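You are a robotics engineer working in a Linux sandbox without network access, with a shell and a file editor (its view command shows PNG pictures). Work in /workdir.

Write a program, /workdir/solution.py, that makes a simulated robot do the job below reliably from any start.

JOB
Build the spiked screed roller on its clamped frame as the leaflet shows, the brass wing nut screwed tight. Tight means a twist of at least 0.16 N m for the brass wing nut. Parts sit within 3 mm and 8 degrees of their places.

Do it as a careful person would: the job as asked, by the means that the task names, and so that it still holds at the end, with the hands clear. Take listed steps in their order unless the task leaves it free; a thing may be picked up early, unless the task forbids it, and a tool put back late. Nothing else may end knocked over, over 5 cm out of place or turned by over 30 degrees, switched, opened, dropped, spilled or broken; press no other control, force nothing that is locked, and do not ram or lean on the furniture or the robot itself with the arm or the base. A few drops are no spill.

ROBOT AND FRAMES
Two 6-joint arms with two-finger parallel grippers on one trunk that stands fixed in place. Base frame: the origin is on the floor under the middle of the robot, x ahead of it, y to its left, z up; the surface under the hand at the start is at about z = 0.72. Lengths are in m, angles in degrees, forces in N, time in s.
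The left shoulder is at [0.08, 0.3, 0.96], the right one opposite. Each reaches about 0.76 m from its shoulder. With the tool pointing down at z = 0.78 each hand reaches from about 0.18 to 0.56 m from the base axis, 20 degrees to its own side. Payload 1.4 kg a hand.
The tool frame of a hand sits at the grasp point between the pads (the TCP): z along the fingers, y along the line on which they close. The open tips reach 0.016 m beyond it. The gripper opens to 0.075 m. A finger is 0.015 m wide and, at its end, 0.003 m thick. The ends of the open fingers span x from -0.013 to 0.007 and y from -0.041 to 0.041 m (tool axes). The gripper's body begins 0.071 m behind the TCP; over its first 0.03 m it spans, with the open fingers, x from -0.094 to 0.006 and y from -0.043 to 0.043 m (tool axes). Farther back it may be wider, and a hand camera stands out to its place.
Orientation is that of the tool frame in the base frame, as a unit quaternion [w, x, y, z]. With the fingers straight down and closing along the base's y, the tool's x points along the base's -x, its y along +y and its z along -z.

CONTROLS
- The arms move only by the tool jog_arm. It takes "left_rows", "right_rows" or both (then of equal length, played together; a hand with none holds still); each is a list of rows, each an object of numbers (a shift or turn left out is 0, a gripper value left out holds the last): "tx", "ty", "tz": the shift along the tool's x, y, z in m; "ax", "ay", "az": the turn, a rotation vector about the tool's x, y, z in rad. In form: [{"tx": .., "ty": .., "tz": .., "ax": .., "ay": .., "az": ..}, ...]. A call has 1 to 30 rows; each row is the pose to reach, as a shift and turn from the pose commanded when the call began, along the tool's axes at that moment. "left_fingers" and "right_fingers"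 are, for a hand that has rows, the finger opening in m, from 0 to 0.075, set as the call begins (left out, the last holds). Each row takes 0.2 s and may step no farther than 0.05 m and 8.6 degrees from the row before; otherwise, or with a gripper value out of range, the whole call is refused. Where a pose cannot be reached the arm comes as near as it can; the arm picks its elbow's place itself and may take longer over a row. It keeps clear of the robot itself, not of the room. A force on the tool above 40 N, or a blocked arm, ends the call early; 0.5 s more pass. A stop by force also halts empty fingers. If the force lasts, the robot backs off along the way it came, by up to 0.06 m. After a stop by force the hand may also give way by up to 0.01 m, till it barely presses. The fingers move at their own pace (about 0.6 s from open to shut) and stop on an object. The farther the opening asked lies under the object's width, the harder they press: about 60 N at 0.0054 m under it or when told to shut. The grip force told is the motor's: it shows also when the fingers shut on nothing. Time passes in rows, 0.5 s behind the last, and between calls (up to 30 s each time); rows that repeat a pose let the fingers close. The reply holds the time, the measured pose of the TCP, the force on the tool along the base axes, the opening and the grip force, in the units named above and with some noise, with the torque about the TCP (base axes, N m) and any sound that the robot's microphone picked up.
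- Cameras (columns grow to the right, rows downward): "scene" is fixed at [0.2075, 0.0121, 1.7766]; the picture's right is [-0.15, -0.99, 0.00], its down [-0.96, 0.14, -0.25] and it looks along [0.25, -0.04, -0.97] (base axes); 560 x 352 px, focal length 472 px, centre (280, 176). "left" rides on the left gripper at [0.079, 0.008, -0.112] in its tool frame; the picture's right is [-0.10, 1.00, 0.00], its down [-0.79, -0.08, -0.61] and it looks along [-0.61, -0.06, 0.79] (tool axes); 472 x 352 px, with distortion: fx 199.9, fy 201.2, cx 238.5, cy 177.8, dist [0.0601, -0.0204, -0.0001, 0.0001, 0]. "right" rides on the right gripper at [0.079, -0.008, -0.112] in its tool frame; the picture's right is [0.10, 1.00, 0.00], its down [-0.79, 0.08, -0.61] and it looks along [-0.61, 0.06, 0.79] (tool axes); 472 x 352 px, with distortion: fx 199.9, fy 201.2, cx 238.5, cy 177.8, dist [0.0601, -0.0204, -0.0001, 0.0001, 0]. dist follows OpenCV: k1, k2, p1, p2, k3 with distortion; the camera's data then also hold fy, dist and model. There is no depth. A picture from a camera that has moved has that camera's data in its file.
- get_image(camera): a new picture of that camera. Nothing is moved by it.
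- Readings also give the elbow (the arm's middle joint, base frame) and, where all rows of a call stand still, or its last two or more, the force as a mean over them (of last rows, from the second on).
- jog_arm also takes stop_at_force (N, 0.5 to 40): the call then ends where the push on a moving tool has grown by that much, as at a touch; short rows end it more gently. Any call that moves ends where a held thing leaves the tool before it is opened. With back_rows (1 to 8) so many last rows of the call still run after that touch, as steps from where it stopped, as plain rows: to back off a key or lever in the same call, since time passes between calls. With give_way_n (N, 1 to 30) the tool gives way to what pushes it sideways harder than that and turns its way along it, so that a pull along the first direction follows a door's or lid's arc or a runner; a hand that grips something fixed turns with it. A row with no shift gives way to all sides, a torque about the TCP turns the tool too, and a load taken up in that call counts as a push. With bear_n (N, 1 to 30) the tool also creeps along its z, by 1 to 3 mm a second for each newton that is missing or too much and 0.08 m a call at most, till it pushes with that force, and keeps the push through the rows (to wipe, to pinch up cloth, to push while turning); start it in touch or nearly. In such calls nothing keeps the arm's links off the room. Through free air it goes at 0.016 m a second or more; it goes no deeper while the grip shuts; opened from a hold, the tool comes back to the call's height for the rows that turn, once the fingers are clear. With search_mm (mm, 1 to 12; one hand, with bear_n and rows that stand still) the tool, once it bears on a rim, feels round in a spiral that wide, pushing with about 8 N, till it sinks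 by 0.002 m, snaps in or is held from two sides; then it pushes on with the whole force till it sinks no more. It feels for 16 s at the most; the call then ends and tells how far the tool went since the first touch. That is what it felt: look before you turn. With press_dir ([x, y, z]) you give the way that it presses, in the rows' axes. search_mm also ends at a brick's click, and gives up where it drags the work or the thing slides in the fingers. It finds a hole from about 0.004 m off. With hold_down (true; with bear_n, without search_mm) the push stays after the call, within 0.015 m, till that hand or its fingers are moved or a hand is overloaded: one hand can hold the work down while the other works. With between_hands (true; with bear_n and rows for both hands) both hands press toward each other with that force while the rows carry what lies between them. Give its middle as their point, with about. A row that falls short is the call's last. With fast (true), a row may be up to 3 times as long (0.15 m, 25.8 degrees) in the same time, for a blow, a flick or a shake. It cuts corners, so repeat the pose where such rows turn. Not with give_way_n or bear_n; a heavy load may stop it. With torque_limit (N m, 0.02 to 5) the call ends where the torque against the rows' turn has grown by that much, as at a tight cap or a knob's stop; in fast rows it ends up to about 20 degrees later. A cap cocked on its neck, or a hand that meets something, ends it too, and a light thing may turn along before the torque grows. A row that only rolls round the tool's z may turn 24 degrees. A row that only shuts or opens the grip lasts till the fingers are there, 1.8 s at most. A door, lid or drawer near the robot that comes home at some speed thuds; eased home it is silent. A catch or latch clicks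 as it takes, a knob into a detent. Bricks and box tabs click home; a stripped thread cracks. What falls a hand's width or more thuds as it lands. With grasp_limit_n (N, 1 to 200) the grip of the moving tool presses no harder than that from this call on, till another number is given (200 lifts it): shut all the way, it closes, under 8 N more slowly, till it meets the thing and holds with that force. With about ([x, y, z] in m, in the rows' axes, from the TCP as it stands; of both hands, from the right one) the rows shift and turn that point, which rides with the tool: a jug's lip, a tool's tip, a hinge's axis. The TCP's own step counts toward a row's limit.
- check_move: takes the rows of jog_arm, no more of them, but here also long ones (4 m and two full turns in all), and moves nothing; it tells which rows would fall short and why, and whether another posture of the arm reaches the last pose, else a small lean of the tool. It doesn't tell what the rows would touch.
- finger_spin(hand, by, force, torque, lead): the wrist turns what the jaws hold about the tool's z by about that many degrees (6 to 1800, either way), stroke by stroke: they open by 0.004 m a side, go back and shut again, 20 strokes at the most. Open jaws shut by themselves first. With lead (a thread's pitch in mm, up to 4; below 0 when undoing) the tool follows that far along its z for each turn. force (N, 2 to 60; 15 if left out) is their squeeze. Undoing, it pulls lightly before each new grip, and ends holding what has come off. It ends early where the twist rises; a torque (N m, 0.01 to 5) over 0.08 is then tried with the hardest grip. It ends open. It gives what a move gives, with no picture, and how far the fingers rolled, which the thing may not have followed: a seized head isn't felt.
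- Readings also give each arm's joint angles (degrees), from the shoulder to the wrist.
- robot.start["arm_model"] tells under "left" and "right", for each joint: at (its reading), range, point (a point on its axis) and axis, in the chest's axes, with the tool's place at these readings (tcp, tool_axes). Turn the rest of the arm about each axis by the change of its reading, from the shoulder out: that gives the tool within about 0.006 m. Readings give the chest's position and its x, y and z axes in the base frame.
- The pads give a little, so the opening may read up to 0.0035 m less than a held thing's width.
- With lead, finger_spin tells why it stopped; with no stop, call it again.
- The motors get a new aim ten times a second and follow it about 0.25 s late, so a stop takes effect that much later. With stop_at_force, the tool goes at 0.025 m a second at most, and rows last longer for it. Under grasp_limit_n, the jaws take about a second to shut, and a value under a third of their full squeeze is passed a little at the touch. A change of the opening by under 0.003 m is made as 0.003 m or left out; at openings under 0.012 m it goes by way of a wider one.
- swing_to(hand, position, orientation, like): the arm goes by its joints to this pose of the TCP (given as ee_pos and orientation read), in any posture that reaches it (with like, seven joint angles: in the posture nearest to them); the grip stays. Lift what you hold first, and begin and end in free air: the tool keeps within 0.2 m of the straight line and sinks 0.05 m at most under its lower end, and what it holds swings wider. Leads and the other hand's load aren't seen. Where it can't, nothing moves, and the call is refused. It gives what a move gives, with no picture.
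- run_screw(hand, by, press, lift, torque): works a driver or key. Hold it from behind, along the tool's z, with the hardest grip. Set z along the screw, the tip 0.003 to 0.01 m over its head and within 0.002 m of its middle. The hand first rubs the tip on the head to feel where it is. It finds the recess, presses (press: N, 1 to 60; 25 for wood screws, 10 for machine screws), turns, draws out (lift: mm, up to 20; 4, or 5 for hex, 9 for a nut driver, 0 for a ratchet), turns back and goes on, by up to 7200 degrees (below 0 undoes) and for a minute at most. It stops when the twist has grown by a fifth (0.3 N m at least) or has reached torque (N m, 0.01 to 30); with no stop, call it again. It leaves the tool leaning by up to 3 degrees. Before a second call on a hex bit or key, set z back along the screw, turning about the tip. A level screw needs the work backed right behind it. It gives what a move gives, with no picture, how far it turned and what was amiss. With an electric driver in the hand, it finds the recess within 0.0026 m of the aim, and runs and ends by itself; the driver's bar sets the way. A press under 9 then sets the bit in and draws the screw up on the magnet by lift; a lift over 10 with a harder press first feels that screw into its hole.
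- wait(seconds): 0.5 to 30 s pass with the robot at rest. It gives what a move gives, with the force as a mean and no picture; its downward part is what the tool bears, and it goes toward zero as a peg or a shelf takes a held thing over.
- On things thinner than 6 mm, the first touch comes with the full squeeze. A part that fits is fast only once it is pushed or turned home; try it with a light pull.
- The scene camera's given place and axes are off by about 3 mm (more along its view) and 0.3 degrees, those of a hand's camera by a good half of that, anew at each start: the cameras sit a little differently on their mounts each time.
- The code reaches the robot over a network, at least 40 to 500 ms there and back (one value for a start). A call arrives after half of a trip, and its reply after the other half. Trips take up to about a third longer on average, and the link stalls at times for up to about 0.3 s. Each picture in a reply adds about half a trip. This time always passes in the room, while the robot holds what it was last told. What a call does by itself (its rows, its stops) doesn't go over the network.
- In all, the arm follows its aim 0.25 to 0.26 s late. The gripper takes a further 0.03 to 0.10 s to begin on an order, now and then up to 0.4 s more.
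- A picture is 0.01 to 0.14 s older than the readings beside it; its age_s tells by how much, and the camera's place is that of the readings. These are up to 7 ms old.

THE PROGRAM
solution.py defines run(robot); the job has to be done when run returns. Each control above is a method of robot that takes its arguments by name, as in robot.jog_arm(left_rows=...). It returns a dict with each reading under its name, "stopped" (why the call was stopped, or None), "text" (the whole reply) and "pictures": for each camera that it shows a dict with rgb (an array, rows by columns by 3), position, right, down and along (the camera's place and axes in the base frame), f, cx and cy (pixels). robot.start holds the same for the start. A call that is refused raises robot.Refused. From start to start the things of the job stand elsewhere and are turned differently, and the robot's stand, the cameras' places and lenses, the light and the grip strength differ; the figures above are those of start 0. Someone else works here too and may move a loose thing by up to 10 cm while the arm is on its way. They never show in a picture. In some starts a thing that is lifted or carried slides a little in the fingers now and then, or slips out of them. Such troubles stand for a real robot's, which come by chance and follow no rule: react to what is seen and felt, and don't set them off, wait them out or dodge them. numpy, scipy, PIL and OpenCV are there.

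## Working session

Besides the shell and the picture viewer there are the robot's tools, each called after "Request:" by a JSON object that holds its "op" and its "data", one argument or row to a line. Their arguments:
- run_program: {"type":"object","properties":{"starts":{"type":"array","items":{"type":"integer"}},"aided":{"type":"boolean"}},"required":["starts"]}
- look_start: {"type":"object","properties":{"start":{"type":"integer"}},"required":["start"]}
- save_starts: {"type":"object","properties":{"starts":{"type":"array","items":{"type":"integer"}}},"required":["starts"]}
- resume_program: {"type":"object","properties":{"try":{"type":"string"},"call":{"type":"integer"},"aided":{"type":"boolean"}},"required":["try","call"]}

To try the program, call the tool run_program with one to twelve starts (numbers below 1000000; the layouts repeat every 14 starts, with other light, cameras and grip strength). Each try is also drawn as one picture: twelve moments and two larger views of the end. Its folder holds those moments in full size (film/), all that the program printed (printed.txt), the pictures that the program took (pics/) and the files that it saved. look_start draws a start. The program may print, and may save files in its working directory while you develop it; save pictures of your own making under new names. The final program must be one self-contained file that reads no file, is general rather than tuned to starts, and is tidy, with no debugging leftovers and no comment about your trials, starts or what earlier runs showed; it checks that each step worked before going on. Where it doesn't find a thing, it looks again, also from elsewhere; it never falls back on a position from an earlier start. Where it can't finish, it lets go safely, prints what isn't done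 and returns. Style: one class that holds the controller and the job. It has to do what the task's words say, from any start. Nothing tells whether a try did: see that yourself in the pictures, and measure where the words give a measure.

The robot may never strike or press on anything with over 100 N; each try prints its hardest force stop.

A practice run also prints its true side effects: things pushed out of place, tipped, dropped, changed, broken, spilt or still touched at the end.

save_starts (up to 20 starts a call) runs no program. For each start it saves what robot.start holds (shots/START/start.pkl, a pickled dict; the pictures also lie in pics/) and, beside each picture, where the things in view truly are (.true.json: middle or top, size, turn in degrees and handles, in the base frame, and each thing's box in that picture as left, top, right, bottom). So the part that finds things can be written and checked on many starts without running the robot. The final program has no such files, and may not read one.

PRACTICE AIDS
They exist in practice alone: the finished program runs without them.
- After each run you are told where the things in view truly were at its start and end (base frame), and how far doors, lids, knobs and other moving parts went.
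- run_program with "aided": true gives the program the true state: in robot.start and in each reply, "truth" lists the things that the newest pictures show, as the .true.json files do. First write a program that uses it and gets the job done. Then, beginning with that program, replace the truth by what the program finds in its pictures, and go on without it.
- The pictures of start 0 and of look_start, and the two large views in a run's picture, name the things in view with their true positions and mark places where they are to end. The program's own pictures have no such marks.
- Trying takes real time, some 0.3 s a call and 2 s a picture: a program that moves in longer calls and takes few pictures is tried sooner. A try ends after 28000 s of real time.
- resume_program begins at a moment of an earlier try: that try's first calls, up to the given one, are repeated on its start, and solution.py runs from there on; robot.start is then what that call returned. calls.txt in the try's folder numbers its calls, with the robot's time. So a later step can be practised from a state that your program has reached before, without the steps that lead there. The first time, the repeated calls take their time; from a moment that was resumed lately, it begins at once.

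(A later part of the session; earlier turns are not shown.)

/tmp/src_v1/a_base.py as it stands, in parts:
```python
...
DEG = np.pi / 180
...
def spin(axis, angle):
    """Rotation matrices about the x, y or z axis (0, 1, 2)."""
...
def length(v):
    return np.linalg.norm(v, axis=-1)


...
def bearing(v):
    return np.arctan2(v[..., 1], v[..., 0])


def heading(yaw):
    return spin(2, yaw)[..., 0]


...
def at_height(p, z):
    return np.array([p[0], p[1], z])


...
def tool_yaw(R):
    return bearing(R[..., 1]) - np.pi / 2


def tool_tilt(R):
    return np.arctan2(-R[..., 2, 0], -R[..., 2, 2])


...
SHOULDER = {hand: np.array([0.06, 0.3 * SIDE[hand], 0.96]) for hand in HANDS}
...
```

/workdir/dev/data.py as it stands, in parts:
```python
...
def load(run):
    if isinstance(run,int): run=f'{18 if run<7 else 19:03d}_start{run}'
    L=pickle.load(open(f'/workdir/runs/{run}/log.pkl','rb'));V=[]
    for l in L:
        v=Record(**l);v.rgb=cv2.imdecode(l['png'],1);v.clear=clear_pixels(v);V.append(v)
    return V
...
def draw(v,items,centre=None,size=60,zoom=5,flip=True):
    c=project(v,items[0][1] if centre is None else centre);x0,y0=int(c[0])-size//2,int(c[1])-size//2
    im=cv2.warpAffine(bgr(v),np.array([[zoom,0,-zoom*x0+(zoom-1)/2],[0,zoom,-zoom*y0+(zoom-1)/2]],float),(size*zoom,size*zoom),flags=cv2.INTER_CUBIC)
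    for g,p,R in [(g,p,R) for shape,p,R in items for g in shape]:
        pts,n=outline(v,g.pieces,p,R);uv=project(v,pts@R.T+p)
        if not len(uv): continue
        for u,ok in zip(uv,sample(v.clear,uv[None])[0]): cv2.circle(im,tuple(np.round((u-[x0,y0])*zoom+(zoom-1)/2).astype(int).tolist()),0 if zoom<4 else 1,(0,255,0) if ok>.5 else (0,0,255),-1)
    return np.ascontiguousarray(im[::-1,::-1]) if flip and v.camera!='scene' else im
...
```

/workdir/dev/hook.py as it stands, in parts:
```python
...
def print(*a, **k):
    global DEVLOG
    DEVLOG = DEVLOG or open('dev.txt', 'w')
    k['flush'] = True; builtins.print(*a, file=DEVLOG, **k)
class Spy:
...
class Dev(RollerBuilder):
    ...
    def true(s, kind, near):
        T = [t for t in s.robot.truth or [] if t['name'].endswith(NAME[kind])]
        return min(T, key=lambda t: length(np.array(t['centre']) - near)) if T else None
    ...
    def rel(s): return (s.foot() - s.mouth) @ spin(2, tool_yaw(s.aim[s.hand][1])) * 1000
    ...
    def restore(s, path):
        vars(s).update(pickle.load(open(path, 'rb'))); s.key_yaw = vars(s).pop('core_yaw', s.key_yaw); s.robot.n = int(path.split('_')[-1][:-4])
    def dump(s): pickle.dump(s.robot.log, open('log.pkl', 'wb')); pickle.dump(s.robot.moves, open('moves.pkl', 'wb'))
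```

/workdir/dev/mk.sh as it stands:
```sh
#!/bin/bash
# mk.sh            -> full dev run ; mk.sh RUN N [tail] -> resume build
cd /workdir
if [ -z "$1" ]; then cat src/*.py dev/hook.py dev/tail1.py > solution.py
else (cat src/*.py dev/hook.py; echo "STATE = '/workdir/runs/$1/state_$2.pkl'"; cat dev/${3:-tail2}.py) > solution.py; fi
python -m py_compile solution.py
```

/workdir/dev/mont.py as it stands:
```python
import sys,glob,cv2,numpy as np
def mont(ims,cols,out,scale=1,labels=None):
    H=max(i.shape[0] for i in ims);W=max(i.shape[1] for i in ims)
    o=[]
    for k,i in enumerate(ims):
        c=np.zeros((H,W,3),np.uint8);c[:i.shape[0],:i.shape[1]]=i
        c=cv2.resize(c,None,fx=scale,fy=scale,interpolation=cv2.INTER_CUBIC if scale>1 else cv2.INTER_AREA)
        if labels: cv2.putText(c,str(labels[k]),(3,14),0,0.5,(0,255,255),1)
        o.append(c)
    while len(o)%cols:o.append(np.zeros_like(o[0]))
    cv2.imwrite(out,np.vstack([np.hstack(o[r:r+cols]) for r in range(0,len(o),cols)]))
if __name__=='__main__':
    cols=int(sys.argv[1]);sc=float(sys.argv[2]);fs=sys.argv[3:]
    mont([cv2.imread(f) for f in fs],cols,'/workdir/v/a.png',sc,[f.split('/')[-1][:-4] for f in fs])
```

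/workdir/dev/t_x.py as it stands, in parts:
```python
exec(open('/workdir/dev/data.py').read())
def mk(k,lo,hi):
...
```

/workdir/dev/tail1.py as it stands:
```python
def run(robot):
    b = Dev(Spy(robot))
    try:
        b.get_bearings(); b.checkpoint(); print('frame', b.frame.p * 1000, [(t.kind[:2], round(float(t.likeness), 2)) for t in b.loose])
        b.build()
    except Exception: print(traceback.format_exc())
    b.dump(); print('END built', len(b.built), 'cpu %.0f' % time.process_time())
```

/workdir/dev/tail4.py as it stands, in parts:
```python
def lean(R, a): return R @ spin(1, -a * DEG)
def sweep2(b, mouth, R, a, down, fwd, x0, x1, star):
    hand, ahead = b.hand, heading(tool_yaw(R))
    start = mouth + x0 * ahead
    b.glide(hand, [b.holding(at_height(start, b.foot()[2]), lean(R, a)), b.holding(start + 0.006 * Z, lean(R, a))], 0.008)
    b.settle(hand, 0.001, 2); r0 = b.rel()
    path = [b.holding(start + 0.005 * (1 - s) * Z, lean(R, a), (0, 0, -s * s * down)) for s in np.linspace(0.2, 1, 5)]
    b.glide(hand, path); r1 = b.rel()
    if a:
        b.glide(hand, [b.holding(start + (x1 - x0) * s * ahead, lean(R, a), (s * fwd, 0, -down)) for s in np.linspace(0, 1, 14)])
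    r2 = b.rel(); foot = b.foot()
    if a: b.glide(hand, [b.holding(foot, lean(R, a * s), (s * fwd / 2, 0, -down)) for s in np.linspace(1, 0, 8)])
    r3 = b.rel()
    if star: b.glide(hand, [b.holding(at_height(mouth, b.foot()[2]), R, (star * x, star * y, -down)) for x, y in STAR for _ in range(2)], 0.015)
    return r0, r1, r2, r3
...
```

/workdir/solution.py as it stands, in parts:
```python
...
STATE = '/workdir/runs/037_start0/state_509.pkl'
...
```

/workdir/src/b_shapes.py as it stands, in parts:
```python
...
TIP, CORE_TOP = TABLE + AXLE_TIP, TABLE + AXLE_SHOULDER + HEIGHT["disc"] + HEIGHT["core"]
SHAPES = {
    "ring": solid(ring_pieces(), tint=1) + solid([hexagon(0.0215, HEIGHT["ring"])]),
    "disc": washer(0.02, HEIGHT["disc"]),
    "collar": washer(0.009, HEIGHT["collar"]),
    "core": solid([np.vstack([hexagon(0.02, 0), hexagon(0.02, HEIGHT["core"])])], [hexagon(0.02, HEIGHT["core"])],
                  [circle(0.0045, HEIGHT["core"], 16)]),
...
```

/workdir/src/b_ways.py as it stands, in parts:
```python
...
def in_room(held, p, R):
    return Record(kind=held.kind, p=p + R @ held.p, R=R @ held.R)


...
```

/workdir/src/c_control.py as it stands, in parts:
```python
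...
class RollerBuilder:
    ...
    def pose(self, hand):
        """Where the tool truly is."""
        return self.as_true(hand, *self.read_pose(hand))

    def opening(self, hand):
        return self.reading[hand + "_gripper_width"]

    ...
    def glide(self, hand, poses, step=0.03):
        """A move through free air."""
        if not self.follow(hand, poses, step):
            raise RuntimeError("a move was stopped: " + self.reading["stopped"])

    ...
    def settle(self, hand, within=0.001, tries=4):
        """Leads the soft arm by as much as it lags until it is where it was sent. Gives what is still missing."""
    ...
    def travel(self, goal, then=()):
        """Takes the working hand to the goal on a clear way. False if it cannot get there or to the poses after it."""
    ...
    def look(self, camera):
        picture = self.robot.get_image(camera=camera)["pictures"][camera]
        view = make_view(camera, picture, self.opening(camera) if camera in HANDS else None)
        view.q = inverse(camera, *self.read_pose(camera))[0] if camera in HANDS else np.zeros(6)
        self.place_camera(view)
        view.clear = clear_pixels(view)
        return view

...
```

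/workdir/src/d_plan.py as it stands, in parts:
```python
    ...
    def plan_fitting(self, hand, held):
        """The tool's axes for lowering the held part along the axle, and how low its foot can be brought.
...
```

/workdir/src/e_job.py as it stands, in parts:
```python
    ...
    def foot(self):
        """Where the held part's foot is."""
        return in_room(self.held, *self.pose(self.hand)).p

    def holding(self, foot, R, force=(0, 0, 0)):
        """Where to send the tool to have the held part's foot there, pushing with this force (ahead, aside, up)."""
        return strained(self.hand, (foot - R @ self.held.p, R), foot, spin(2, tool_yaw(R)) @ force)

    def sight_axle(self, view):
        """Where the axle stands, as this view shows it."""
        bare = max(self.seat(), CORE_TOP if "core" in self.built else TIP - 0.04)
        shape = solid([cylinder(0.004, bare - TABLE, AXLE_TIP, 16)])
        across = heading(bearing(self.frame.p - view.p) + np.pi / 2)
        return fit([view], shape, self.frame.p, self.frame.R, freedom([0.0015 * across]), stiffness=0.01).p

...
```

```bash
cd /workdir; python - <<'EOF'
exec(open('/workdir/dev/data.py').read())
V=load('038_start0');ims=[]
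for v in V:
    t=[t for t in v.truth if t['name'].endswith('nut')][0];p,R=v.tool
    print(v.n,(np.array(t['centre'])-p)@spin(2,tool_yaw(R))*1000,'tool',(np.array(t['centre'])-p)@R*1000,t.get('tilt'),'%.1f'%(tool_tilt(R)/DEG), end=' | ' if v.n%2 else '\n')
for v in [V[i] for i in (0,1,2,3,6,12)]:
    t=in_room(Record(**v.gripped),*v.tool);im=draw(v,[(SHAPES['nut'],t.p,t.R)],t.p+.008*Z,70,6);cv2.putText(im,str(v.n),(3,14),0,.5,(0,255,255));ims.append(im)
cv2.imwrite('v/a.png',np.vstack([np.hstack(ims[:3]),np.hstack(ims[3:])]))
h=V[0].gripped;print('gripped centre',(h['p']+h['R'][:,2]*.0105)*1000)
EOF
```

```text
512 [ 26.54  -0.89 -12.82] tool [-14.47  -0.9   25.68] 0 34.8
517 [ 28.82  -0.25 -11.26] tool [-17.07  -0.28  25.8 ] 0 35.2 | 525 [ 30.01   0.34 -11.87] tool [-18.16   0.31  26.68] 0 34.2 | 532 [ 30.4    0.09 -10.98] tool [-18.62   0.06  26.42] 0 35.0
540 [ 31.47  -0.82 -11.51] tool [-19.38  -0.8   27.34] 0 34.6
547 [ 31.66   0.59 -11.14] tool [-19.75   0.56  27.15] 0 34.6 | 555 [ 32.02  -0.61 -11.24] tool [-19.77  -0.62  27.58] 1 35.0 | 563 [ 32.17  -0.11 -11.84] tool [-19.87  -0.1   27.93] 0 34.4 | 570 [ 32.07   1.13 -11.12] tool [-20.04   1.1   27.4 ] 1 34.7
578 [ 32.34   0.05 -11.65] tool [-19.77   0.08  28.12] 1 35.1
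585 [ 31.98   1.18 -11.93] tool [-19.56   1.13  27.98] 1 34.6 | 591 [ 32.33   1.69 -11.22] tool [-20.19   1.72  27.63] 1 34.7 | 598 [ 32.21   1.09 -12.17] tool [-19.75   1.06  28.21] 0 34.3
606 [ 32.73  -0.81 -11.84] tool [-20.3   -0.84  28.27] 1 34.4
612 [ 32.07   0.33 -11.32] tool [-19.83   0.31  27.63] 1 34.9
618 [ 32.67   0.43 -10.55] tool [-20.89   0.43  27.25] 1 34.6
625 [ 31.65   0.26 -11.14] tool [-19.81   0.3   27.08] 1 34.4 | 633 [ 33.03   0.79 -10.08] tool [-21.52   0.79  27.01] 1 34.5 | 640 [31.74 -0.24 -9.83] tool [-20.49  -0.23  26.17] 1 34.7
648 [31.88  1.36 -8.61] tool [-21.52   1.32  25.05] 1 34.2
656 [33.09  0.43 -3.09] tool [-25.61   0.43  21.18] 6 34.3
gripped centre [-10.05   0.    23.7 ]
```

View /workdir/v/a.png

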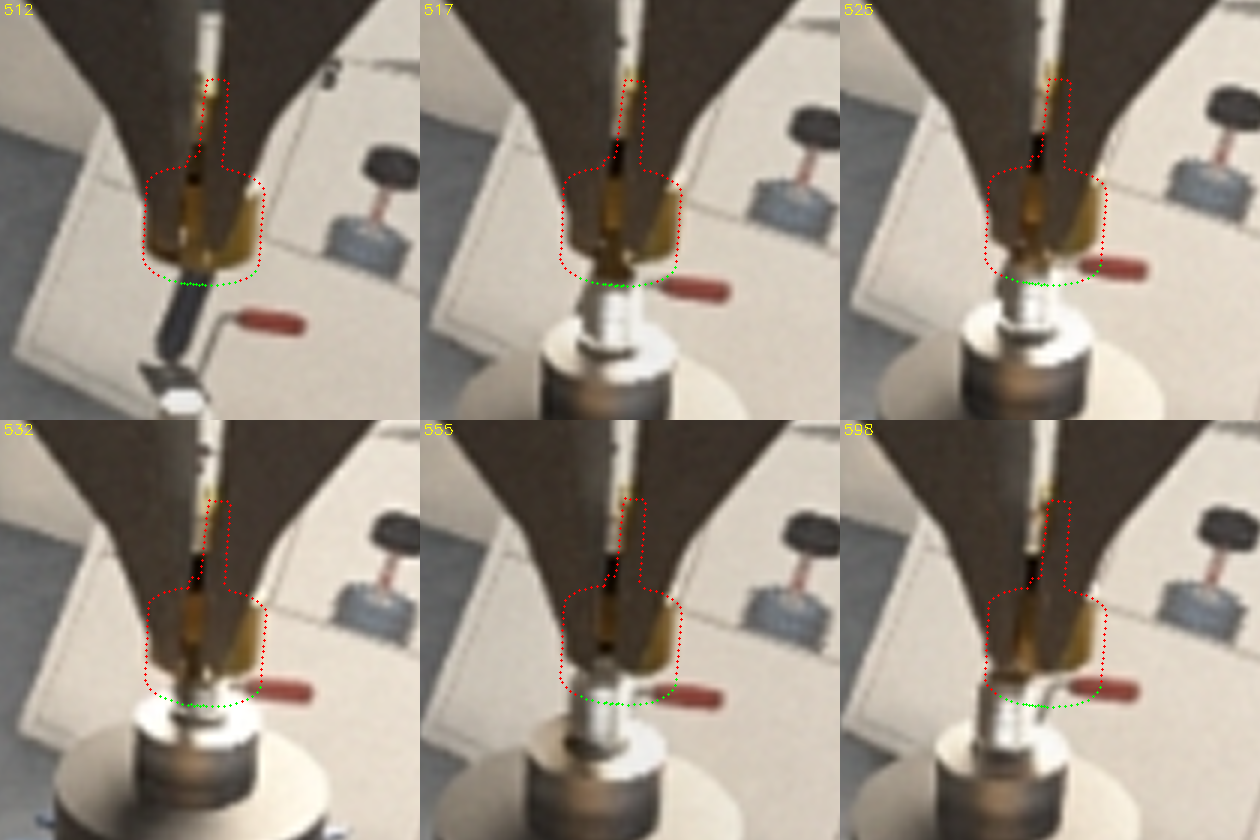

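```bash
cd /workdir
python - <<'EOF'
s=open('/workdir/dev/tail4.py').read()
s=s[:s.index('def run')]+'''
def where(b, tag):
    b.look(b.hand); t = b.true('nut', b.foot()); p, R = b.pose(b.hand)
    print('   ', tag, 'centre-foot', (np.array(t['centre']) - b.foot()) @ spin(2, tool_yaw(R)) * 1000, t.get('tilt'), b.opening(b.hand), b.reading[b.hand + '_grasp_force'], b.robot.last['time_s'])
def run(robot):
    b = Dev(Spy(robot)); b.restore(STATE)
    try:
        hand = b.hand; over = at_height(b.frame.p, TIP + 0.023); mid = bearing(b.frame.p - SHOULDER[hand])
        where(b, 'start')
        for i in range(3): b.reading = b.robot.wait(seconds=15); where(b, 'waited')
        R0 = b.plan_fitting(hand, b.held).R
        R = spin(2, mid - tool_yaw(R0)) @ R0
        b.travel(b.holding(over, R)); b.settle(hand, 0.0015, 2); where(b, 'carried'); axle = b.sight_axle(b.look(hand)); print(b.axle_note)
        b.mouth = at_height(axle, TIP)
        for k, aside in enumerate((0, 0, 1, -1, 2, -2, 0, 0, 1, -1, 2, -2, 3, -3)):
            t = b.true('nut', b.foot()); c = (np.array(t['centre']) - b.foot()) @ heading(tool_yaw(R)) - .003
            rs = sweep2(b, b.mouth + spin(2, tool_yaw(R)) @ [-c, aside / 1000, 0], R, 8, 2.5, 2, -.0055, .002, 0)
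            b.look(hand); t = b.true('nut', b.mouth); d = (np.array(t['centre']) - [.458, -.050, .9455]) @ spin(2, tool_yaw(R)) * 1000
            print('### c %.1f' % (c * 1000), aside, 'OK ' if length(d[:2]) < 1.6 and d[2] < -1 else '-- ', *rs, 'truth', d, t.get('tilt'))
            if d[2] < -3 and length(d[:2]) < 2: raise SystemError
            p, R1 = b.pose(hand); b.glide(hand, [(p, R1), (p + (TIP + 0.018 - b.foot()[2]) * Z, R1)], 0.008); b.look(hand)
    except Exception: print(traceback.format_exc())
    b.dump()
'''
open('/workdir/dev/tail4.py','w').write(s)
EOF
dev/mk.sh 037_start0 509 tail4
```

```text
(no output)
```

Request:
{"op": "resume_program", "data": {
  "try": "037_start0",
  "call": 509,
  "aided": true
}}

```text
start 0: the program ran to its end; ended at 933 s after 128 calls; force stops 0; side effects: sr nut is still touched; picture: runs/039_start0/film.png
truly, at the start (base frame, m): six-sided core middle [0.508, -0.156, 0.798], turned -96.0 degrees; spike ring middle [0.308, -0.086, 0.728], turned 174.0 degrees; spike ring middle [0.394, -0.1, 0.728], turned -7.0 degrees; spike ring middle [0.439, 0.061, 0.728], turned -27.0 degrees; spike ring middle [0.443, 0.186, 0.728], turned -119.0 degrees; spike ring middle [0.33, 0.232, 0.728], turned 45.0 degrees; spike ring middle [0.539, 0.131, 0.728], turned -2.0 degrees; spike ring middle [0.633, 0.009, 0.728], turned 121.0 degrees; spike ring middle [0.645, 0.155, 0.728], turned -83.0 degrees; end disc middle [0.574, -0.259, 0.726], turned 6.0 degrees; end disc middle [0.433, -0.184, 0.726], turned 179.0 degrees; steel collar middle [0.424, -0.308, 0.725], turned -45.0 degrees; brass wing nut middle [0.434, -0.378, 0.728], turned 26.0 degrees; square walnut block middle [0.413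, 0.342, 0.73], turned -91.0 degrees; short walnut block middle [0.343, 0.325, 0.73], turned -91.0 degrees; short walnut block middle [0.483, 0.325, 0.73], turned -89.0 degrees
truly, at the end (base frame, m): spike ring middle [0.458, -0.05, 0.814], turned 118.0 degrees; spike ring middle [0.458, -0.05, 0.782], turned -2.0 degrees; spike ring middle [0.458, -0.05, 0.798], turned -2.0 degrees; spike ring middle [0.458, -0.05, 0.845], turned -122.0 degrees; spike ring middle [0.458, -0.05, 0.861], turned -2.0 degrees; spike ring middle [0.458, -0.05, 0.829], turned -2.0 degrees; spike ring middle [0.458, -0.05, 0.893], turned 118.0 degrees; spike ring middle [0.458, -0.05, 0.877], turned -122.0 degrees; end disc middle [0.458, -0.05, 0.768], turned 42.0 degrees; end disc middle [0.458, -0.05, 0.908], turned 136.0 degrees; steel collar middle [0.458, -0.05, 0.919], turned 32.0 degrees; brass wing nut middle [0.432, -0.07, 0.966], turned 33.0 degrees; peg block middle [0.506, -0.156, 0.74], turned -96.0 degrees; long walnut block middle [0.343, 0.445, 0.73], turned -90.0 degrees; long walnut block middle [0.413, 0.445, 0.73], turned -89.0 degrees; short walnut block middle [0.343, 0.325, 0.73], turned -91.0 degrees
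truly, parts that move: blue mailer left inner wall turns from 90 (shut) to 0 (open) degrees: -0 at the start, -0 to -0 on the way, -0 at the end; blue mailer left wall top turns from 90 (shut) to 0 (open) degrees: -0 at the start, -0 to -0 on the way, -0 at the end
```

```bash
cd /workdir; cat runs/039_start0/dev.txt | tr -s ' ' | cut -c1-190
```

```text
 start centre-foot [ 4.8 1.1 10.5] 1 0.0022 60.2 706.6
 waited centre-foot [ 5.1 1.3 10.5] 1 0.0022 59.8 722.4
 waited centre-foot [ 5.2 1.3 10.4] 1 0.0022 59.2 738.3
 waited centre-foot [ 5.1 1.3 10.4] 1 0.0022 60.2 754.1
 carried centre-foot [ 5.4 -1. 11.9] 0 0.0022 59.9 758.9
axle 0.29 at 0.3
### c 2.4 0 OK [-8.5 0. 5. ] [-11.7 0.4 -3.5] [-1. -1.8 -1.9] [-2.7 -2.4 -4.2] truth [ 0. 0. -1.5] 0
### c 1.8 0 -- [-7.1 -0.7 5.1] [-16. 0.8 -6.4] [-12.6 0.7 -5.3] [-28.1 1.6 -19.6] truth [-25.3 3. -17.5] 2
### c 3.6 1 -- [-10. 0.7 6.5] [-16.1 1.5 -6.9] [-12. 2.3 -12.1] [-13. 3.1 -12.5] truth [-9.8 5. -9.5] 2
### c 2.3 -1 -- [-7.3 -0.9 5.5] [-12.7 -1. -4.3] [ 1.2 -1.7 -2. ] [ 0.5 -1.7 -3.1] truth [ 3.6 0.1 -0.5] 1
### c 3.0 2 -- [-8. 1.7 7.4] [-22.1 3.3 -14.4] [-15.9 4.7 -15. ] [-18.3 6. -15.2] truth [-15.4 7.4 -13.5] 1
### c 2.7 -2 -- [-7.8 -1.7 5.1] [-13.1 -1.7 -4.4] [ 1. -1.5 -1.8] [ 0.7 -1. -3.3] truth [ 3.6 0.1 -0.5] 1
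### c 2.5 0 -- [-8.1 -0.1 4.2] [-16.1 1.9 -6.5] [-12.1 3.2 -5.1] [-26.9 3.7 -19.7] truth [-24.3 4.6 -17.5] 1
### c 3.8 0 -- [-9.7 -0.4 6.7] [-16.2 -1.7 -7.2] [-13.7 -0.8 -6.1] [-16.4 -1.4 -6.3] truth [-13.9 0.5 -2.5] 3
### c 2.4 1 -- [-6.9 1.2 7.6] [-12.6 1.4 -4.9] [ 2.3 2.5 -2.1] [ 1.8 1.7 -3.6] truth [ 4.4 3.2 -0.5] 2
### c 2.6 -1 -- [-7.5 -0.3 6.1] [-14.7 -2. -7. ] [-13.6 -0.4 -6.4] [-15.4 0.4 -5.5] truth [-12.5 0.8 -2.5] 2
### c 2.8 2 -- [-8.3 1.6 5.2] [-15.7 1.8 -7. ] [-12.3 3.6 -6.1] [-20.7 3.7 -16.4] truth [-17.9 5.4 -13.5] 1
### c 2.7 -2 -- [-8.3 -1.3 5. ] [-15.3 -0.3 -7.7] [-13.7 -0. -6.9] [-16.2 -1.1 -6.6] truth [-13.4 1.3 -2.5] 4
### c 2.6 3 -- [-9.3 2.7 4.9] [-21.3 3.6 -15.2] [-15.8 5.2 -16.2] [-17.5 6.6 -16.7] truth [-14.6 6.8 -12.5] 3
### c 2.9 -3 -- [-9. -3.2 4.9] [-23.8 -3.9 -15.6] [-22.9 -3.5 -15.2] [-35.1 -3.8 -27.1] truth [-31.3 -2.7 -24.5] 1
```

```bash
cd /workdir
python - <<'EOF'
s=open('/workdir/dev/tail4.py').read()
s=s.replace("def sweep2(b, mouth, R, a, down, fwd, x0, x1, star):","def sweep2(b, mouth, R, a, down, fwd, x0, x1, star, bias):")
s=s.replace("(0, 0, -s * s * down)) for s in np.linspace(0.2, 1, 5)]","(s * s * bias, 0, -s * s * down)) for s in np.linspace(0.15, 1, 7)]")
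s=s.replace("(s * fwd, 0, -down)) for s in np.linspace(0, 1, 14)])","(bias + s * (fwd - bias), 0, -down)) for s in np.linspace(0, 1, 16)])")
s=s.replace("        for i in range(3): b.reading = b.robot.wait(seconds=15); where(b, 'waited')\n","")
s=s.replace("for k, aside in enumerate((0, 0, 1, -1, 2, -2, 0, 0, 1, -1, 2, -2, 3, -3)):","for par, (ahead, aside) in itertools.product(((10, 2.5, 1.5, -.004, .003, 0, 0.8), (10, 1.6, 1.0, -.004, .003, 0, 0.5), (10, 3.5, 1.5, -.004, .003, 0, 1.2)), ((0, 0), (0, 1), (0, -1), (0, 2), (0, -2), (2, 0), (-2, 0), (0, 0))):")
s=s.replace("[-c, aside / 1000, 0], R, 8, 2.5, 2, -.0055, .002, 0)","[ahead / 1000 - c, aside / 1000, 0], R, *par)").replace("(c * 1000), aside,","(c * 1000), par[1], ahead, aside,")
open('/workdir/dev/tail4.py','w').write(s)
EOF
dev/mk.sh 037_start0 509 tail4
```

```text
(no output)
```

Request:
{"op": "resume_program", "data": {
  "try": "037_start0",
  "call": 509,
  "aided": true
}}

```text
start 0: the program ran to its end; ended at 1026 s after 205 calls; force stops 0; side effects: sr nut is still touched; picture: runs/040_start0/film.png
truly, at the start (base frame, m): six-sided core middle [0.508, -0.156, 0.798], turned -96.0 degrees; spike ring middle [0.308, -0.086, 0.728], turned 174.0 degrees; spike ring middle [0.394, -0.1, 0.728], turned -7.0 degrees; spike ring middle [0.439, 0.061, 0.728], turned -27.0 degrees; spike ring middle [0.443, 0.186, 0.728], turned -119.0 degrees; spike ring middle [0.33, 0.232, 0.728], turned 45.0 degrees; spike ring middle [0.539, 0.131, 0.728], turned -2.0 degrees; spike ring middle [0.633, 0.009, 0.728], turned 121.0 degrees; spike ring middle [0.645, 0.155, 0.728], turned -83.0 degrees; end disc middle [0.574, -0.259, 0.726], turned 6.0 degrees; end disc middle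 [0.433, -0.184, 0.726], turned 179.0 degrees; steel collar middle [0.424, -0.308, 0.725], turned -45.0 degrees; brass wing nut middle [0.434, -0.378, 0.728], turned 26.0 degrees; square walnut block middle [0.413, 0.342, 0.73], turned -91.0 degrees; short walnut block middle [0.343, 0.325, 0.73], turned -91.0 degrees; short walnut block middle [0.483, 0.325, 0.73], turned -89.0 degrees
truly, at the end (base frame, m): spike ring middle [0.458, -0.05, 0.814], turned 118.0 degrees; spike ring middle [0.458, -0.05, 0.782], turned -2.0 degrees; spike ring middle [0.458, -0.05, 0.798], turned -2.0 degrees; spike ring middle [0.458, -0.05, 0.845], turned -122.0 degrees; spike ring middle [0.458, -0.05, 0.861], turned -2.0 degrees; spike ring middle [0.458, -0.05, 0.829], turned -2.0 degrees; spike ring middle [0.458, -0.051, 0.893], turned 118.0 degrees; spike ring middle [0.458, -0.05, 0.877], turned -122.0 degrees; end disc middle [0.458, -0.05, 0.768], turned 42.0 degrees; end disc middle [0.458, -0.05, 0.908], turned 135.0 degrees; steel collar middle [0.458, -0.05, 0.919], turned 49.0 degrees; brass wing nut middle [0.443, -0.058, 0.967], turned 33.0 degrees; peg block middle [0.506, -0.156, 0.74], turned -96.0 degrees; long walnut block middle [0.343, 0.445, 0.73], turned -90.0 degrees; long walnut block middle [0.413, 0.445, 0.73], turned -89.0 degrees; short walnut block middle [0.343, 0.325, 0.73], turned -91.0 degrees
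truly, parts that move: blue mailer left inner wall turns from 90 (shut) to 0 (open) degrees: -0 at the start, -0 to -0 on the way, -0 at the end; blue mailer left wall top turns from 90 (shut) to 0 (open) degrees: -0 at the start, -0 to -0 on the way, -0 at the end
```

```bash
cd /workdir; cat runs/040_start0/dev.txt | tr -s ' ' | cut -c1-190
```

```text
 start centre-foot [ 4.8 1.1 10.5] 1 0.0022 60.2 706.6
 carried centre-foot [ 5.2 -0.2 12.5] 0 0.0022 60.4 711.4
axle 0.22 at 0.1
### c 2.2 2.5 0 0 -- [-6.1 0. 5.7] [-6.8 -0.6 -3.3] [ 1.8 -1.1 -1.7] [ 1.4 -1.9 -2.8] truth [ 3.6 0.1 -0.5] 1
### c 2.3 2.5 0 1 OK [-6.3 1. 3.4] [-11.9 0.5 -3.4] [-0.2 0.2 -1.2] [-3. -0.6 -4.1] truth [ 0. 0. -1.5] 0
### c 2.1 2.5 0 -1 -- [-6. -1.1 6.3] [-8.2 -1.7 -3.8] [ 1. -1.5 -2.1] [ 0.6 -1.7 -3.1] truth [ 3.6 0.1 -0.5] 0
### c 3.0 2.5 0 2 -- [-7.8 3.7 3.1] [-10. 4.2 -3.6] [-1. 4.5 -2.2] [-1.2 5. -3. ] truth [ 1. 5.3 -0.5] 0
### c 2.3 2.5 0 -2 -- [-7.6 -1.7 4.7] [-9.7 -1.9 -3.7] [ 1.1 -1.2 -2. ] [ 0.4 -1.6 -3. ] truth [ 3.1 -0.8 -0.5] 1
### c 2.0 2.5 2 0 -- [-4.2 -0.5 6.7] [-6.6 0.2 -3.5] [ 1.8 0.6 -1.8] [ 1.5 0.6 -2.9] truth [ 4.1 0.9 -0.5] 1
### c 1.9 2.5 -2 0 -- [-8. 0.9 5.5] [-10.7 0.8 -3.8] [-0.5 1.1 -2. ] [-0.2 0.5 -3.2] truth [ 2.4 2. -0.5] 1
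### c 2.5 2.5 0 0 -- [-7.4 -0.1 3.8] [-12. -0.5 -3.8] [-0.5 -1.2 -2.4] [-1.3 -1.4 -3.1] truth [ 3.1 -0.8 -0.5] 1
### c 3.7 1.6 0 0 OK [-7.8 0.2 7.1] [-9.5 0.9 -3.4] [-3. 0.4 -2.4] [-4.6 0. -4.8] truth [ 0. 0. -1.5] 0
### c 4.3 1.6 0 1 -- [-9.4 1. 5. ] [-11.6 1.2 -4.6] [-2.7 2.4 -3.2] [-2.9 2. -3.8] truth [ 1.6 2.5 -0.5] 1
### c 4.2 1.6 0 -1 -- [-8.5 -0.5 5.4] [-11.9 -2.2 -4.6] [-1.8 -2.2 -2.4] [-2.6 -1.6 -3.6] truth [ 1.7 -1.1 -0.5] 0
### c 3.9 1.6 0 2 -- [-8.3 1.4 6.2] [-10.8 0.9 -4.6] [-1.3 0.3 -2.6] [-2.7 -0.3 -3.5] truth [ 1.9 1.2 -0.5] 1
### c 4.1 1.6 0 -2 -- [-8.3 -3.2 6.3] [-10.2 -1.4 -4.4] [-0.3 -2. -2.8] [-0.3 -0.8 -3.4] truth [ 3.6 0.1 -0.5] 1
### c 3.9 1.6 2 0 -- [-5.2 0.3 5.4] [-10.4 0.4 -4. ] [-0.7 1. -2.6] [-1.6 0.4 -3.2] truth [ 2.4 2. -0.5] 0
### c 4.4 1.6 -2 0 OK [-11.2 -0.1 4.1] [-12.9 -0.3 -4.7] [-3.2 -0.4 -2.6] [-4.2 -0.6 -5.4] truth [ 0. 0. -1.5] 0
### c 4.2 1.6 0 0 OK [-7.8 -0.3 5.4] [-13.1 0.4 -5.1] [-3.4 0. -2.8] [-4.4 -1.5 -5.4] truth [ 0. 0. -1.5] 0
### c 4.6 3.5 0 0 -- [-9.9 0.1 4.1] [-13.5 0.9 -6.1] [-9.1 0.5 -5.7] [-9.4 -0.1 -5.1] truth [-4.5 0.4 -0.5] 2
### c 4.2 3.5 0 1 -- [-9.3 1.1 6.4] [-12.1 2.2 -6.2] [-6.1 1.5 -5.2] [-5.1 1.3 -5. ] truth [-0.6 2.8 -0.5] 2
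### c 4.1 3.5 0 -1 -- [-8.2 -0.9 4.1] [-12.7 0.1 -6.1] [-1.9 -0.3 -3.7] [-2.1 -0.1 -4.8] truth [ 2.8 0.6 -0.5] 1
### c 4.0 3.5 0 2 -- [-9. 2. 6.2] [-13.3 0.3 -6.1] [-3.1 2.3 -2.8] [-3.9 1.7 -4.9] truth [ 1.6 2.5 -0.5] 1
### c 4.0 3.5 0 -2 -- [-8.3 -2.3 7.6] [-12.2 -2. -6.1] [-2. -2.3 -4.3] [-2.6 -1.8 -5.3] truth [ 2.2 -0.2 -0.5] 1
### c 2.6 3.5 2 0 OK [-5.4 -0.1 6.5] [-6.7 -0.1 -4.9] [-2.1 -0.9 -4.2] [-4.5 -1.6 -7. ] truth [ 0. 0. -1.5] 0
### c 4.5 3.5 -2 0 -- [-10. 0.1 5.4] [-22.3 1.1 -14.6] [-22.8 1.2 -15.5] [-33. 3.4 -27.3] truth [-27.5 3.2 -22.5] 1
### c 4.9 3.5 0 0 -- [-9.1 -0.4 6.4] [-17.2 0.6 -9.8] [-15.2 -0. -9.2] [-19.7 0.7 -8.8] truth [-15.6 1.5 -2.5] 2
```

```bash
cd /workdir
python - <<'EOF'
s=open('/workdir/dev/tail4.py').read()
a=s.index('def sweep2'); e=s.index('def where')
s=s[:a]+'''def sweep2(b, mouth, R, a, down, side, x0, x1, bias, cycles, rows):
    hand, ahead = b.hand, heading(tool_yaw(R))
    start = mouth + x0 * ahead
    b.glide(hand, [b.holding(at_height(start, b.foot()[2]), lean(R, a)), b.holding(start + 0.006 * Z, lean(R, a))], 0.008)
    b.settle(hand, 0.001, 2); r0 = b.rel()
    b.glide(hand, [b.holding(start + 0.005 * (1 - s) * Z, lean(R, a), (s * s * bias, 0, -s * s * down)) for s in np.linspace(0.15, 1, 7)]); r1 = b.rel()
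    n = cycles * rows; tri = lambda u: 2 / np.pi * np.arcsin(np.sin(2 * np.pi * u))
    b.glide(hand, [b.holding(start + (x1 - x0) * s * ahead, lean(R, a), (bias, side * tri(s * cycles), -down)) for s in np.arange(1, n + 1) / n])
    r2 = b.rel(); foot = b.foot()
    if a: b.glide(hand, [b.holding(foot, lean(R, a * s), (s * bias, 0, -down)) for s in np.linspace(1, 0, 6)])
    return r0, r1, r2, b.rel()
'''+s[e:]
a=s.index('itertools.product(((10'); e=s.index(':\n',a)
s=s[:a]+'itertools.product(((6, 2, 1.5, -.002, .005, 0.7, 7, 8), (0, 2, 1.5, -.002, .005, 0.5, 7, 8), (9, 2, 1.5, -.002, .005, 0.8, 5, 6)), ((0, 0), (0, 1), (0, -1), (1.5, 0), (-1.5, 0), (0, 0)))'+s[e:]
s=s.replace("par[1], ahead","par[0], ahead")
open('/workdir/dev/tail4.py','w').write(s)
EOF
dev/mk.sh 037_start0 509 tail4
```

```text
(no output)
```

Request:
{"op": "resume_program", "data": {
  "try": "037_start0",
  "call": 509,
  "aided": true
}}

```text
start 0: the program ran to its end; ended at 1052 s after 168 calls; force stops 0; side effects: sr nut is still touched; picture: runs/041_start0/film.png
truly, at the start (base frame, m): six-sided core middle [0.508, -0.156, 0.798], turned -96.0 degrees; spike ring middle [0.308, -0.086, 0.728], turned 174.0 degrees; spike ring middle [0.394, -0.1, 0.728], turned -7.0 degrees; spike ring middle [0.439, 0.061, 0.728], turned -27.0 degrees; spike ring middle [0.443, 0.186, 0.728], turned -119.0 degrees; spike ring middle [0.33, 0.232, 0.728], turned 45.0 degrees; spike ring middle [0.539, 0.131, 0.728], turned -2.0 degrees; spike ring middle [0.633, 0.009, 0.728], turned 121.0 degrees; spike ring middle [0.645, 0.155, 0.728], turned -83.0 degrees; end disc middle [0.574, -0.259, 0.726], turned 6.0 degrees; end disc middle [0.433, -0.184, 0.726],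 turned 179.0 degrees; steel collar middle [0.424, -0.308, 0.725], turned -45.0 degrees; brass wing nut middle [0.434, -0.378, 0.728], turned 26.0 degrees; square walnut block middle [0.413, 0.342, 0.73], turned -91.0 degrees; short walnut block middle [0.343, 0.325, 0.73], turned -91.0 degrees; short walnut block middle [0.483, 0.325, 0.73], turned -89.0 degrees
truly, at the end (base frame, m): spike ring middle [0.458, -0.05, 0.814], turned 118.0 degrees; spike ring middle [0.458, -0.05, 0.782], turned -2.0 degrees; spike ring middle [0.458, -0.05, 0.798], turned -2.0 degrees; spike ring middle [0.458, -0.05, 0.845], turned -122.0 degrees; spike ring middle [0.458, -0.05, 0.861], turned -2.0 degrees; spike ring middle [0.458, -0.05, 0.829], turned -2.0 degrees; spike ring middle [0.458, -0.051, 0.893], turned 118.0 degrees; spike ring middle [0.458, -0.05, 0.877], turned -122.0 degrees; end disc middle [0.458, -0.05, 0.768], turned 42.0 degrees; end disc middle [0.458, -0.05, 0.908], turned 136.0 degrees; steel collar middle [0.458, -0.05, 0.919], turned 51.0 degrees; brass wing nut middle [0.453, -0.053, 0.972], turned 34.0 degrees; peg block middle [0.506, -0.156, 0.74], turned -96.0 degrees; long walnut block middle [0.343, 0.445, 0.73], turned -90.0 degrees; long walnut block middle [0.413, 0.445, 0.73], turned -89.0 degrees; short walnut block middle [0.343, 0.325, 0.73], turned -91.0 degrees
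truly, parts that move: blue mailer left inner wall turns from 90 (shut) to 0 (open) degrees: -0 at the start, -0 to -0 on the way, -0 at the end; blue mailer left wall top turns from 90 (shut) to 0 (open) degrees: -0 at the start, -0 to -0 on the way, -0 at the end
```

```bash
cd /workdir; cat runs/041_start0/dev.txt | tr -s ' ' | cut -c1-190
```

```text
 start centre-foot [ 4.8 1.1 10.5] 1 0.0022 60.2 706.6
 carried centre-foot [ 5.5 -0.7 12.8] 0 0.0022 60.4 711.3
axle 0.22 at -0.1
### c 2.5 6 0 0 OK [-2.9 0.3 7.9] [-4.4 -0.7 -2.3] [-1.1 -2. -2.5] [-3.2 -1.4 -4.1] truth [ 0. 0. -1.5] 0
### c 3.3 6 0 1 -- [-4.9 0.8 6. ] [-9.8 1.1 -3.4] [-0. -0.2 -2.6] [-3. -0.8 -3.3] truth [ 2.2 -0.2 -0.5] 3
### c 3.3 6 0 -1 -- [-5.8 -0.9 6.6] [-4. -1.1 -3.1] [ 2. -4.7 -2.7] [ 2.2 -4.5 -3.1] truth [ 8.1 -4. -0.5] 2
### c 5.3 6 1.5 0 OK [-4.6 0.4 6.9] [-8.9 0.2 -3.2] [-5.2 -0.2 -3. ] [-6.3 0.2 -4.3] truth [ 0. 0. -1.5] 0
### c 5.9 6 -1.5 0 -- [-9.5 0.6 5.4] [-11.8 -0. -4.1] [-1.7 -2.7 -2.4] [-1.6 -3.7 -3. ] truth [ 5.6 -2.4 -0.5] 2
### c 6.6 6 0 0 -- [-8.2 -0. 5.4] [-12.6 0.2 -3.6] [-4.4 -2.9 -2.5] [-7.7 -1.9 -2.7] truth [ 1.2 -1.9 -0.5] 2
### c 7.7 0 0 0 OK [-9.6 -0.3 6.8] [-12.4 0.7 -2.5] [-9.2 -0.6 -3.7] [-9.2 -0.6 -3.7] truth [ 0. 0. -1.5] 3
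### c 9.2 0 0 1 OK [-11.6 1.7 6.1] [-13.6 1.7 -3.3] [-10.1 0.2 -3.6] [-10.1 0.2 -3.6] truth [ 0. 0. -1.5] 0
### c 9.3 0 0 -1 OK [-12.2 -0.1 4.2] [-14.3 1.7 -2.4] [-10.7 -0.8 -3. ] [-10.7 -0.8 -3. ] truth [ 0. 0. -1.5] 0
### c 10.7 0 1.5 0 OK [-11.1 0. 6.1] [-13.3 -0.2 -2.2] [-11.1 -0.8 -3. ] [-11.1 -0.8 -3. ] truth [ 0. 0. -1.5] 0
### c 10.7 0 -1.5 0 -- [-15.3 -0. 5. ] [-16.5 -0.4 -2.2] [-6.5 -3.5 -2.7] [-6.5 -3.5 -2.7] truth [ 5.9 -3.7 0.5] 7
### c 12.4 0 0 0 -- [-14.5 -0.5 6.1] [-17.9 0.2 -3.4] [-12.5 0.2 -6. ] [-12.5 0.2 -6. ] truth [ 0.8 -0.5 1.5] 20
### c 13.3 9 0 0 -- [-15.3 0.8 7.2] [-20.7 0.2 -10.1] [-15.8 0. -13.8] [-17.2 -1.1 -14.8] truth [-3.6 -0.1 -5.5] 23
### c 13.6 9 0 1 -- [-15.3 1.5 6. ] [-21.9 1.4 -8.1] [-16.7 -0.1 -10.1] [-22.5 -0.4 -12.4] truth [-9.4 0. -2.5] 24
### c 13.3 9 0 -1 -- [-16.3 -0.9 6. ] [-20.6 -2.1 -10.2] [-16. -2.1 -10.2] [-18.2 -2.3 -14.3] truth [-5. -0.4 -4.5] 26
### c 13.5 9 1.5 0 -- [-14.6 0.1 5.6] [-20.8 -0.3 -9.2] [-14.3 0.8 -10.1] [-20.2 -1.8 -13.1] truth [-7.2 -0.2 -3.5] 27
### c 13.2 9 -1.5 0 -- [-16.7 0.1 6.5] [-22.7 1.3 -8.7] [-18. 0.6 -12.1] [-21.7 0.2 -14.6] truth [-8.6 -0.5 -3.5] 29
### c 12.6 9 0 0 -- [-15.2 0.6 4.9] [-20.5 1.8 -9.4] [-15. -0.7 -10.6] [-20.3 -1. -14.7] truth [-7.2 -0.2 -3.5] 29
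```

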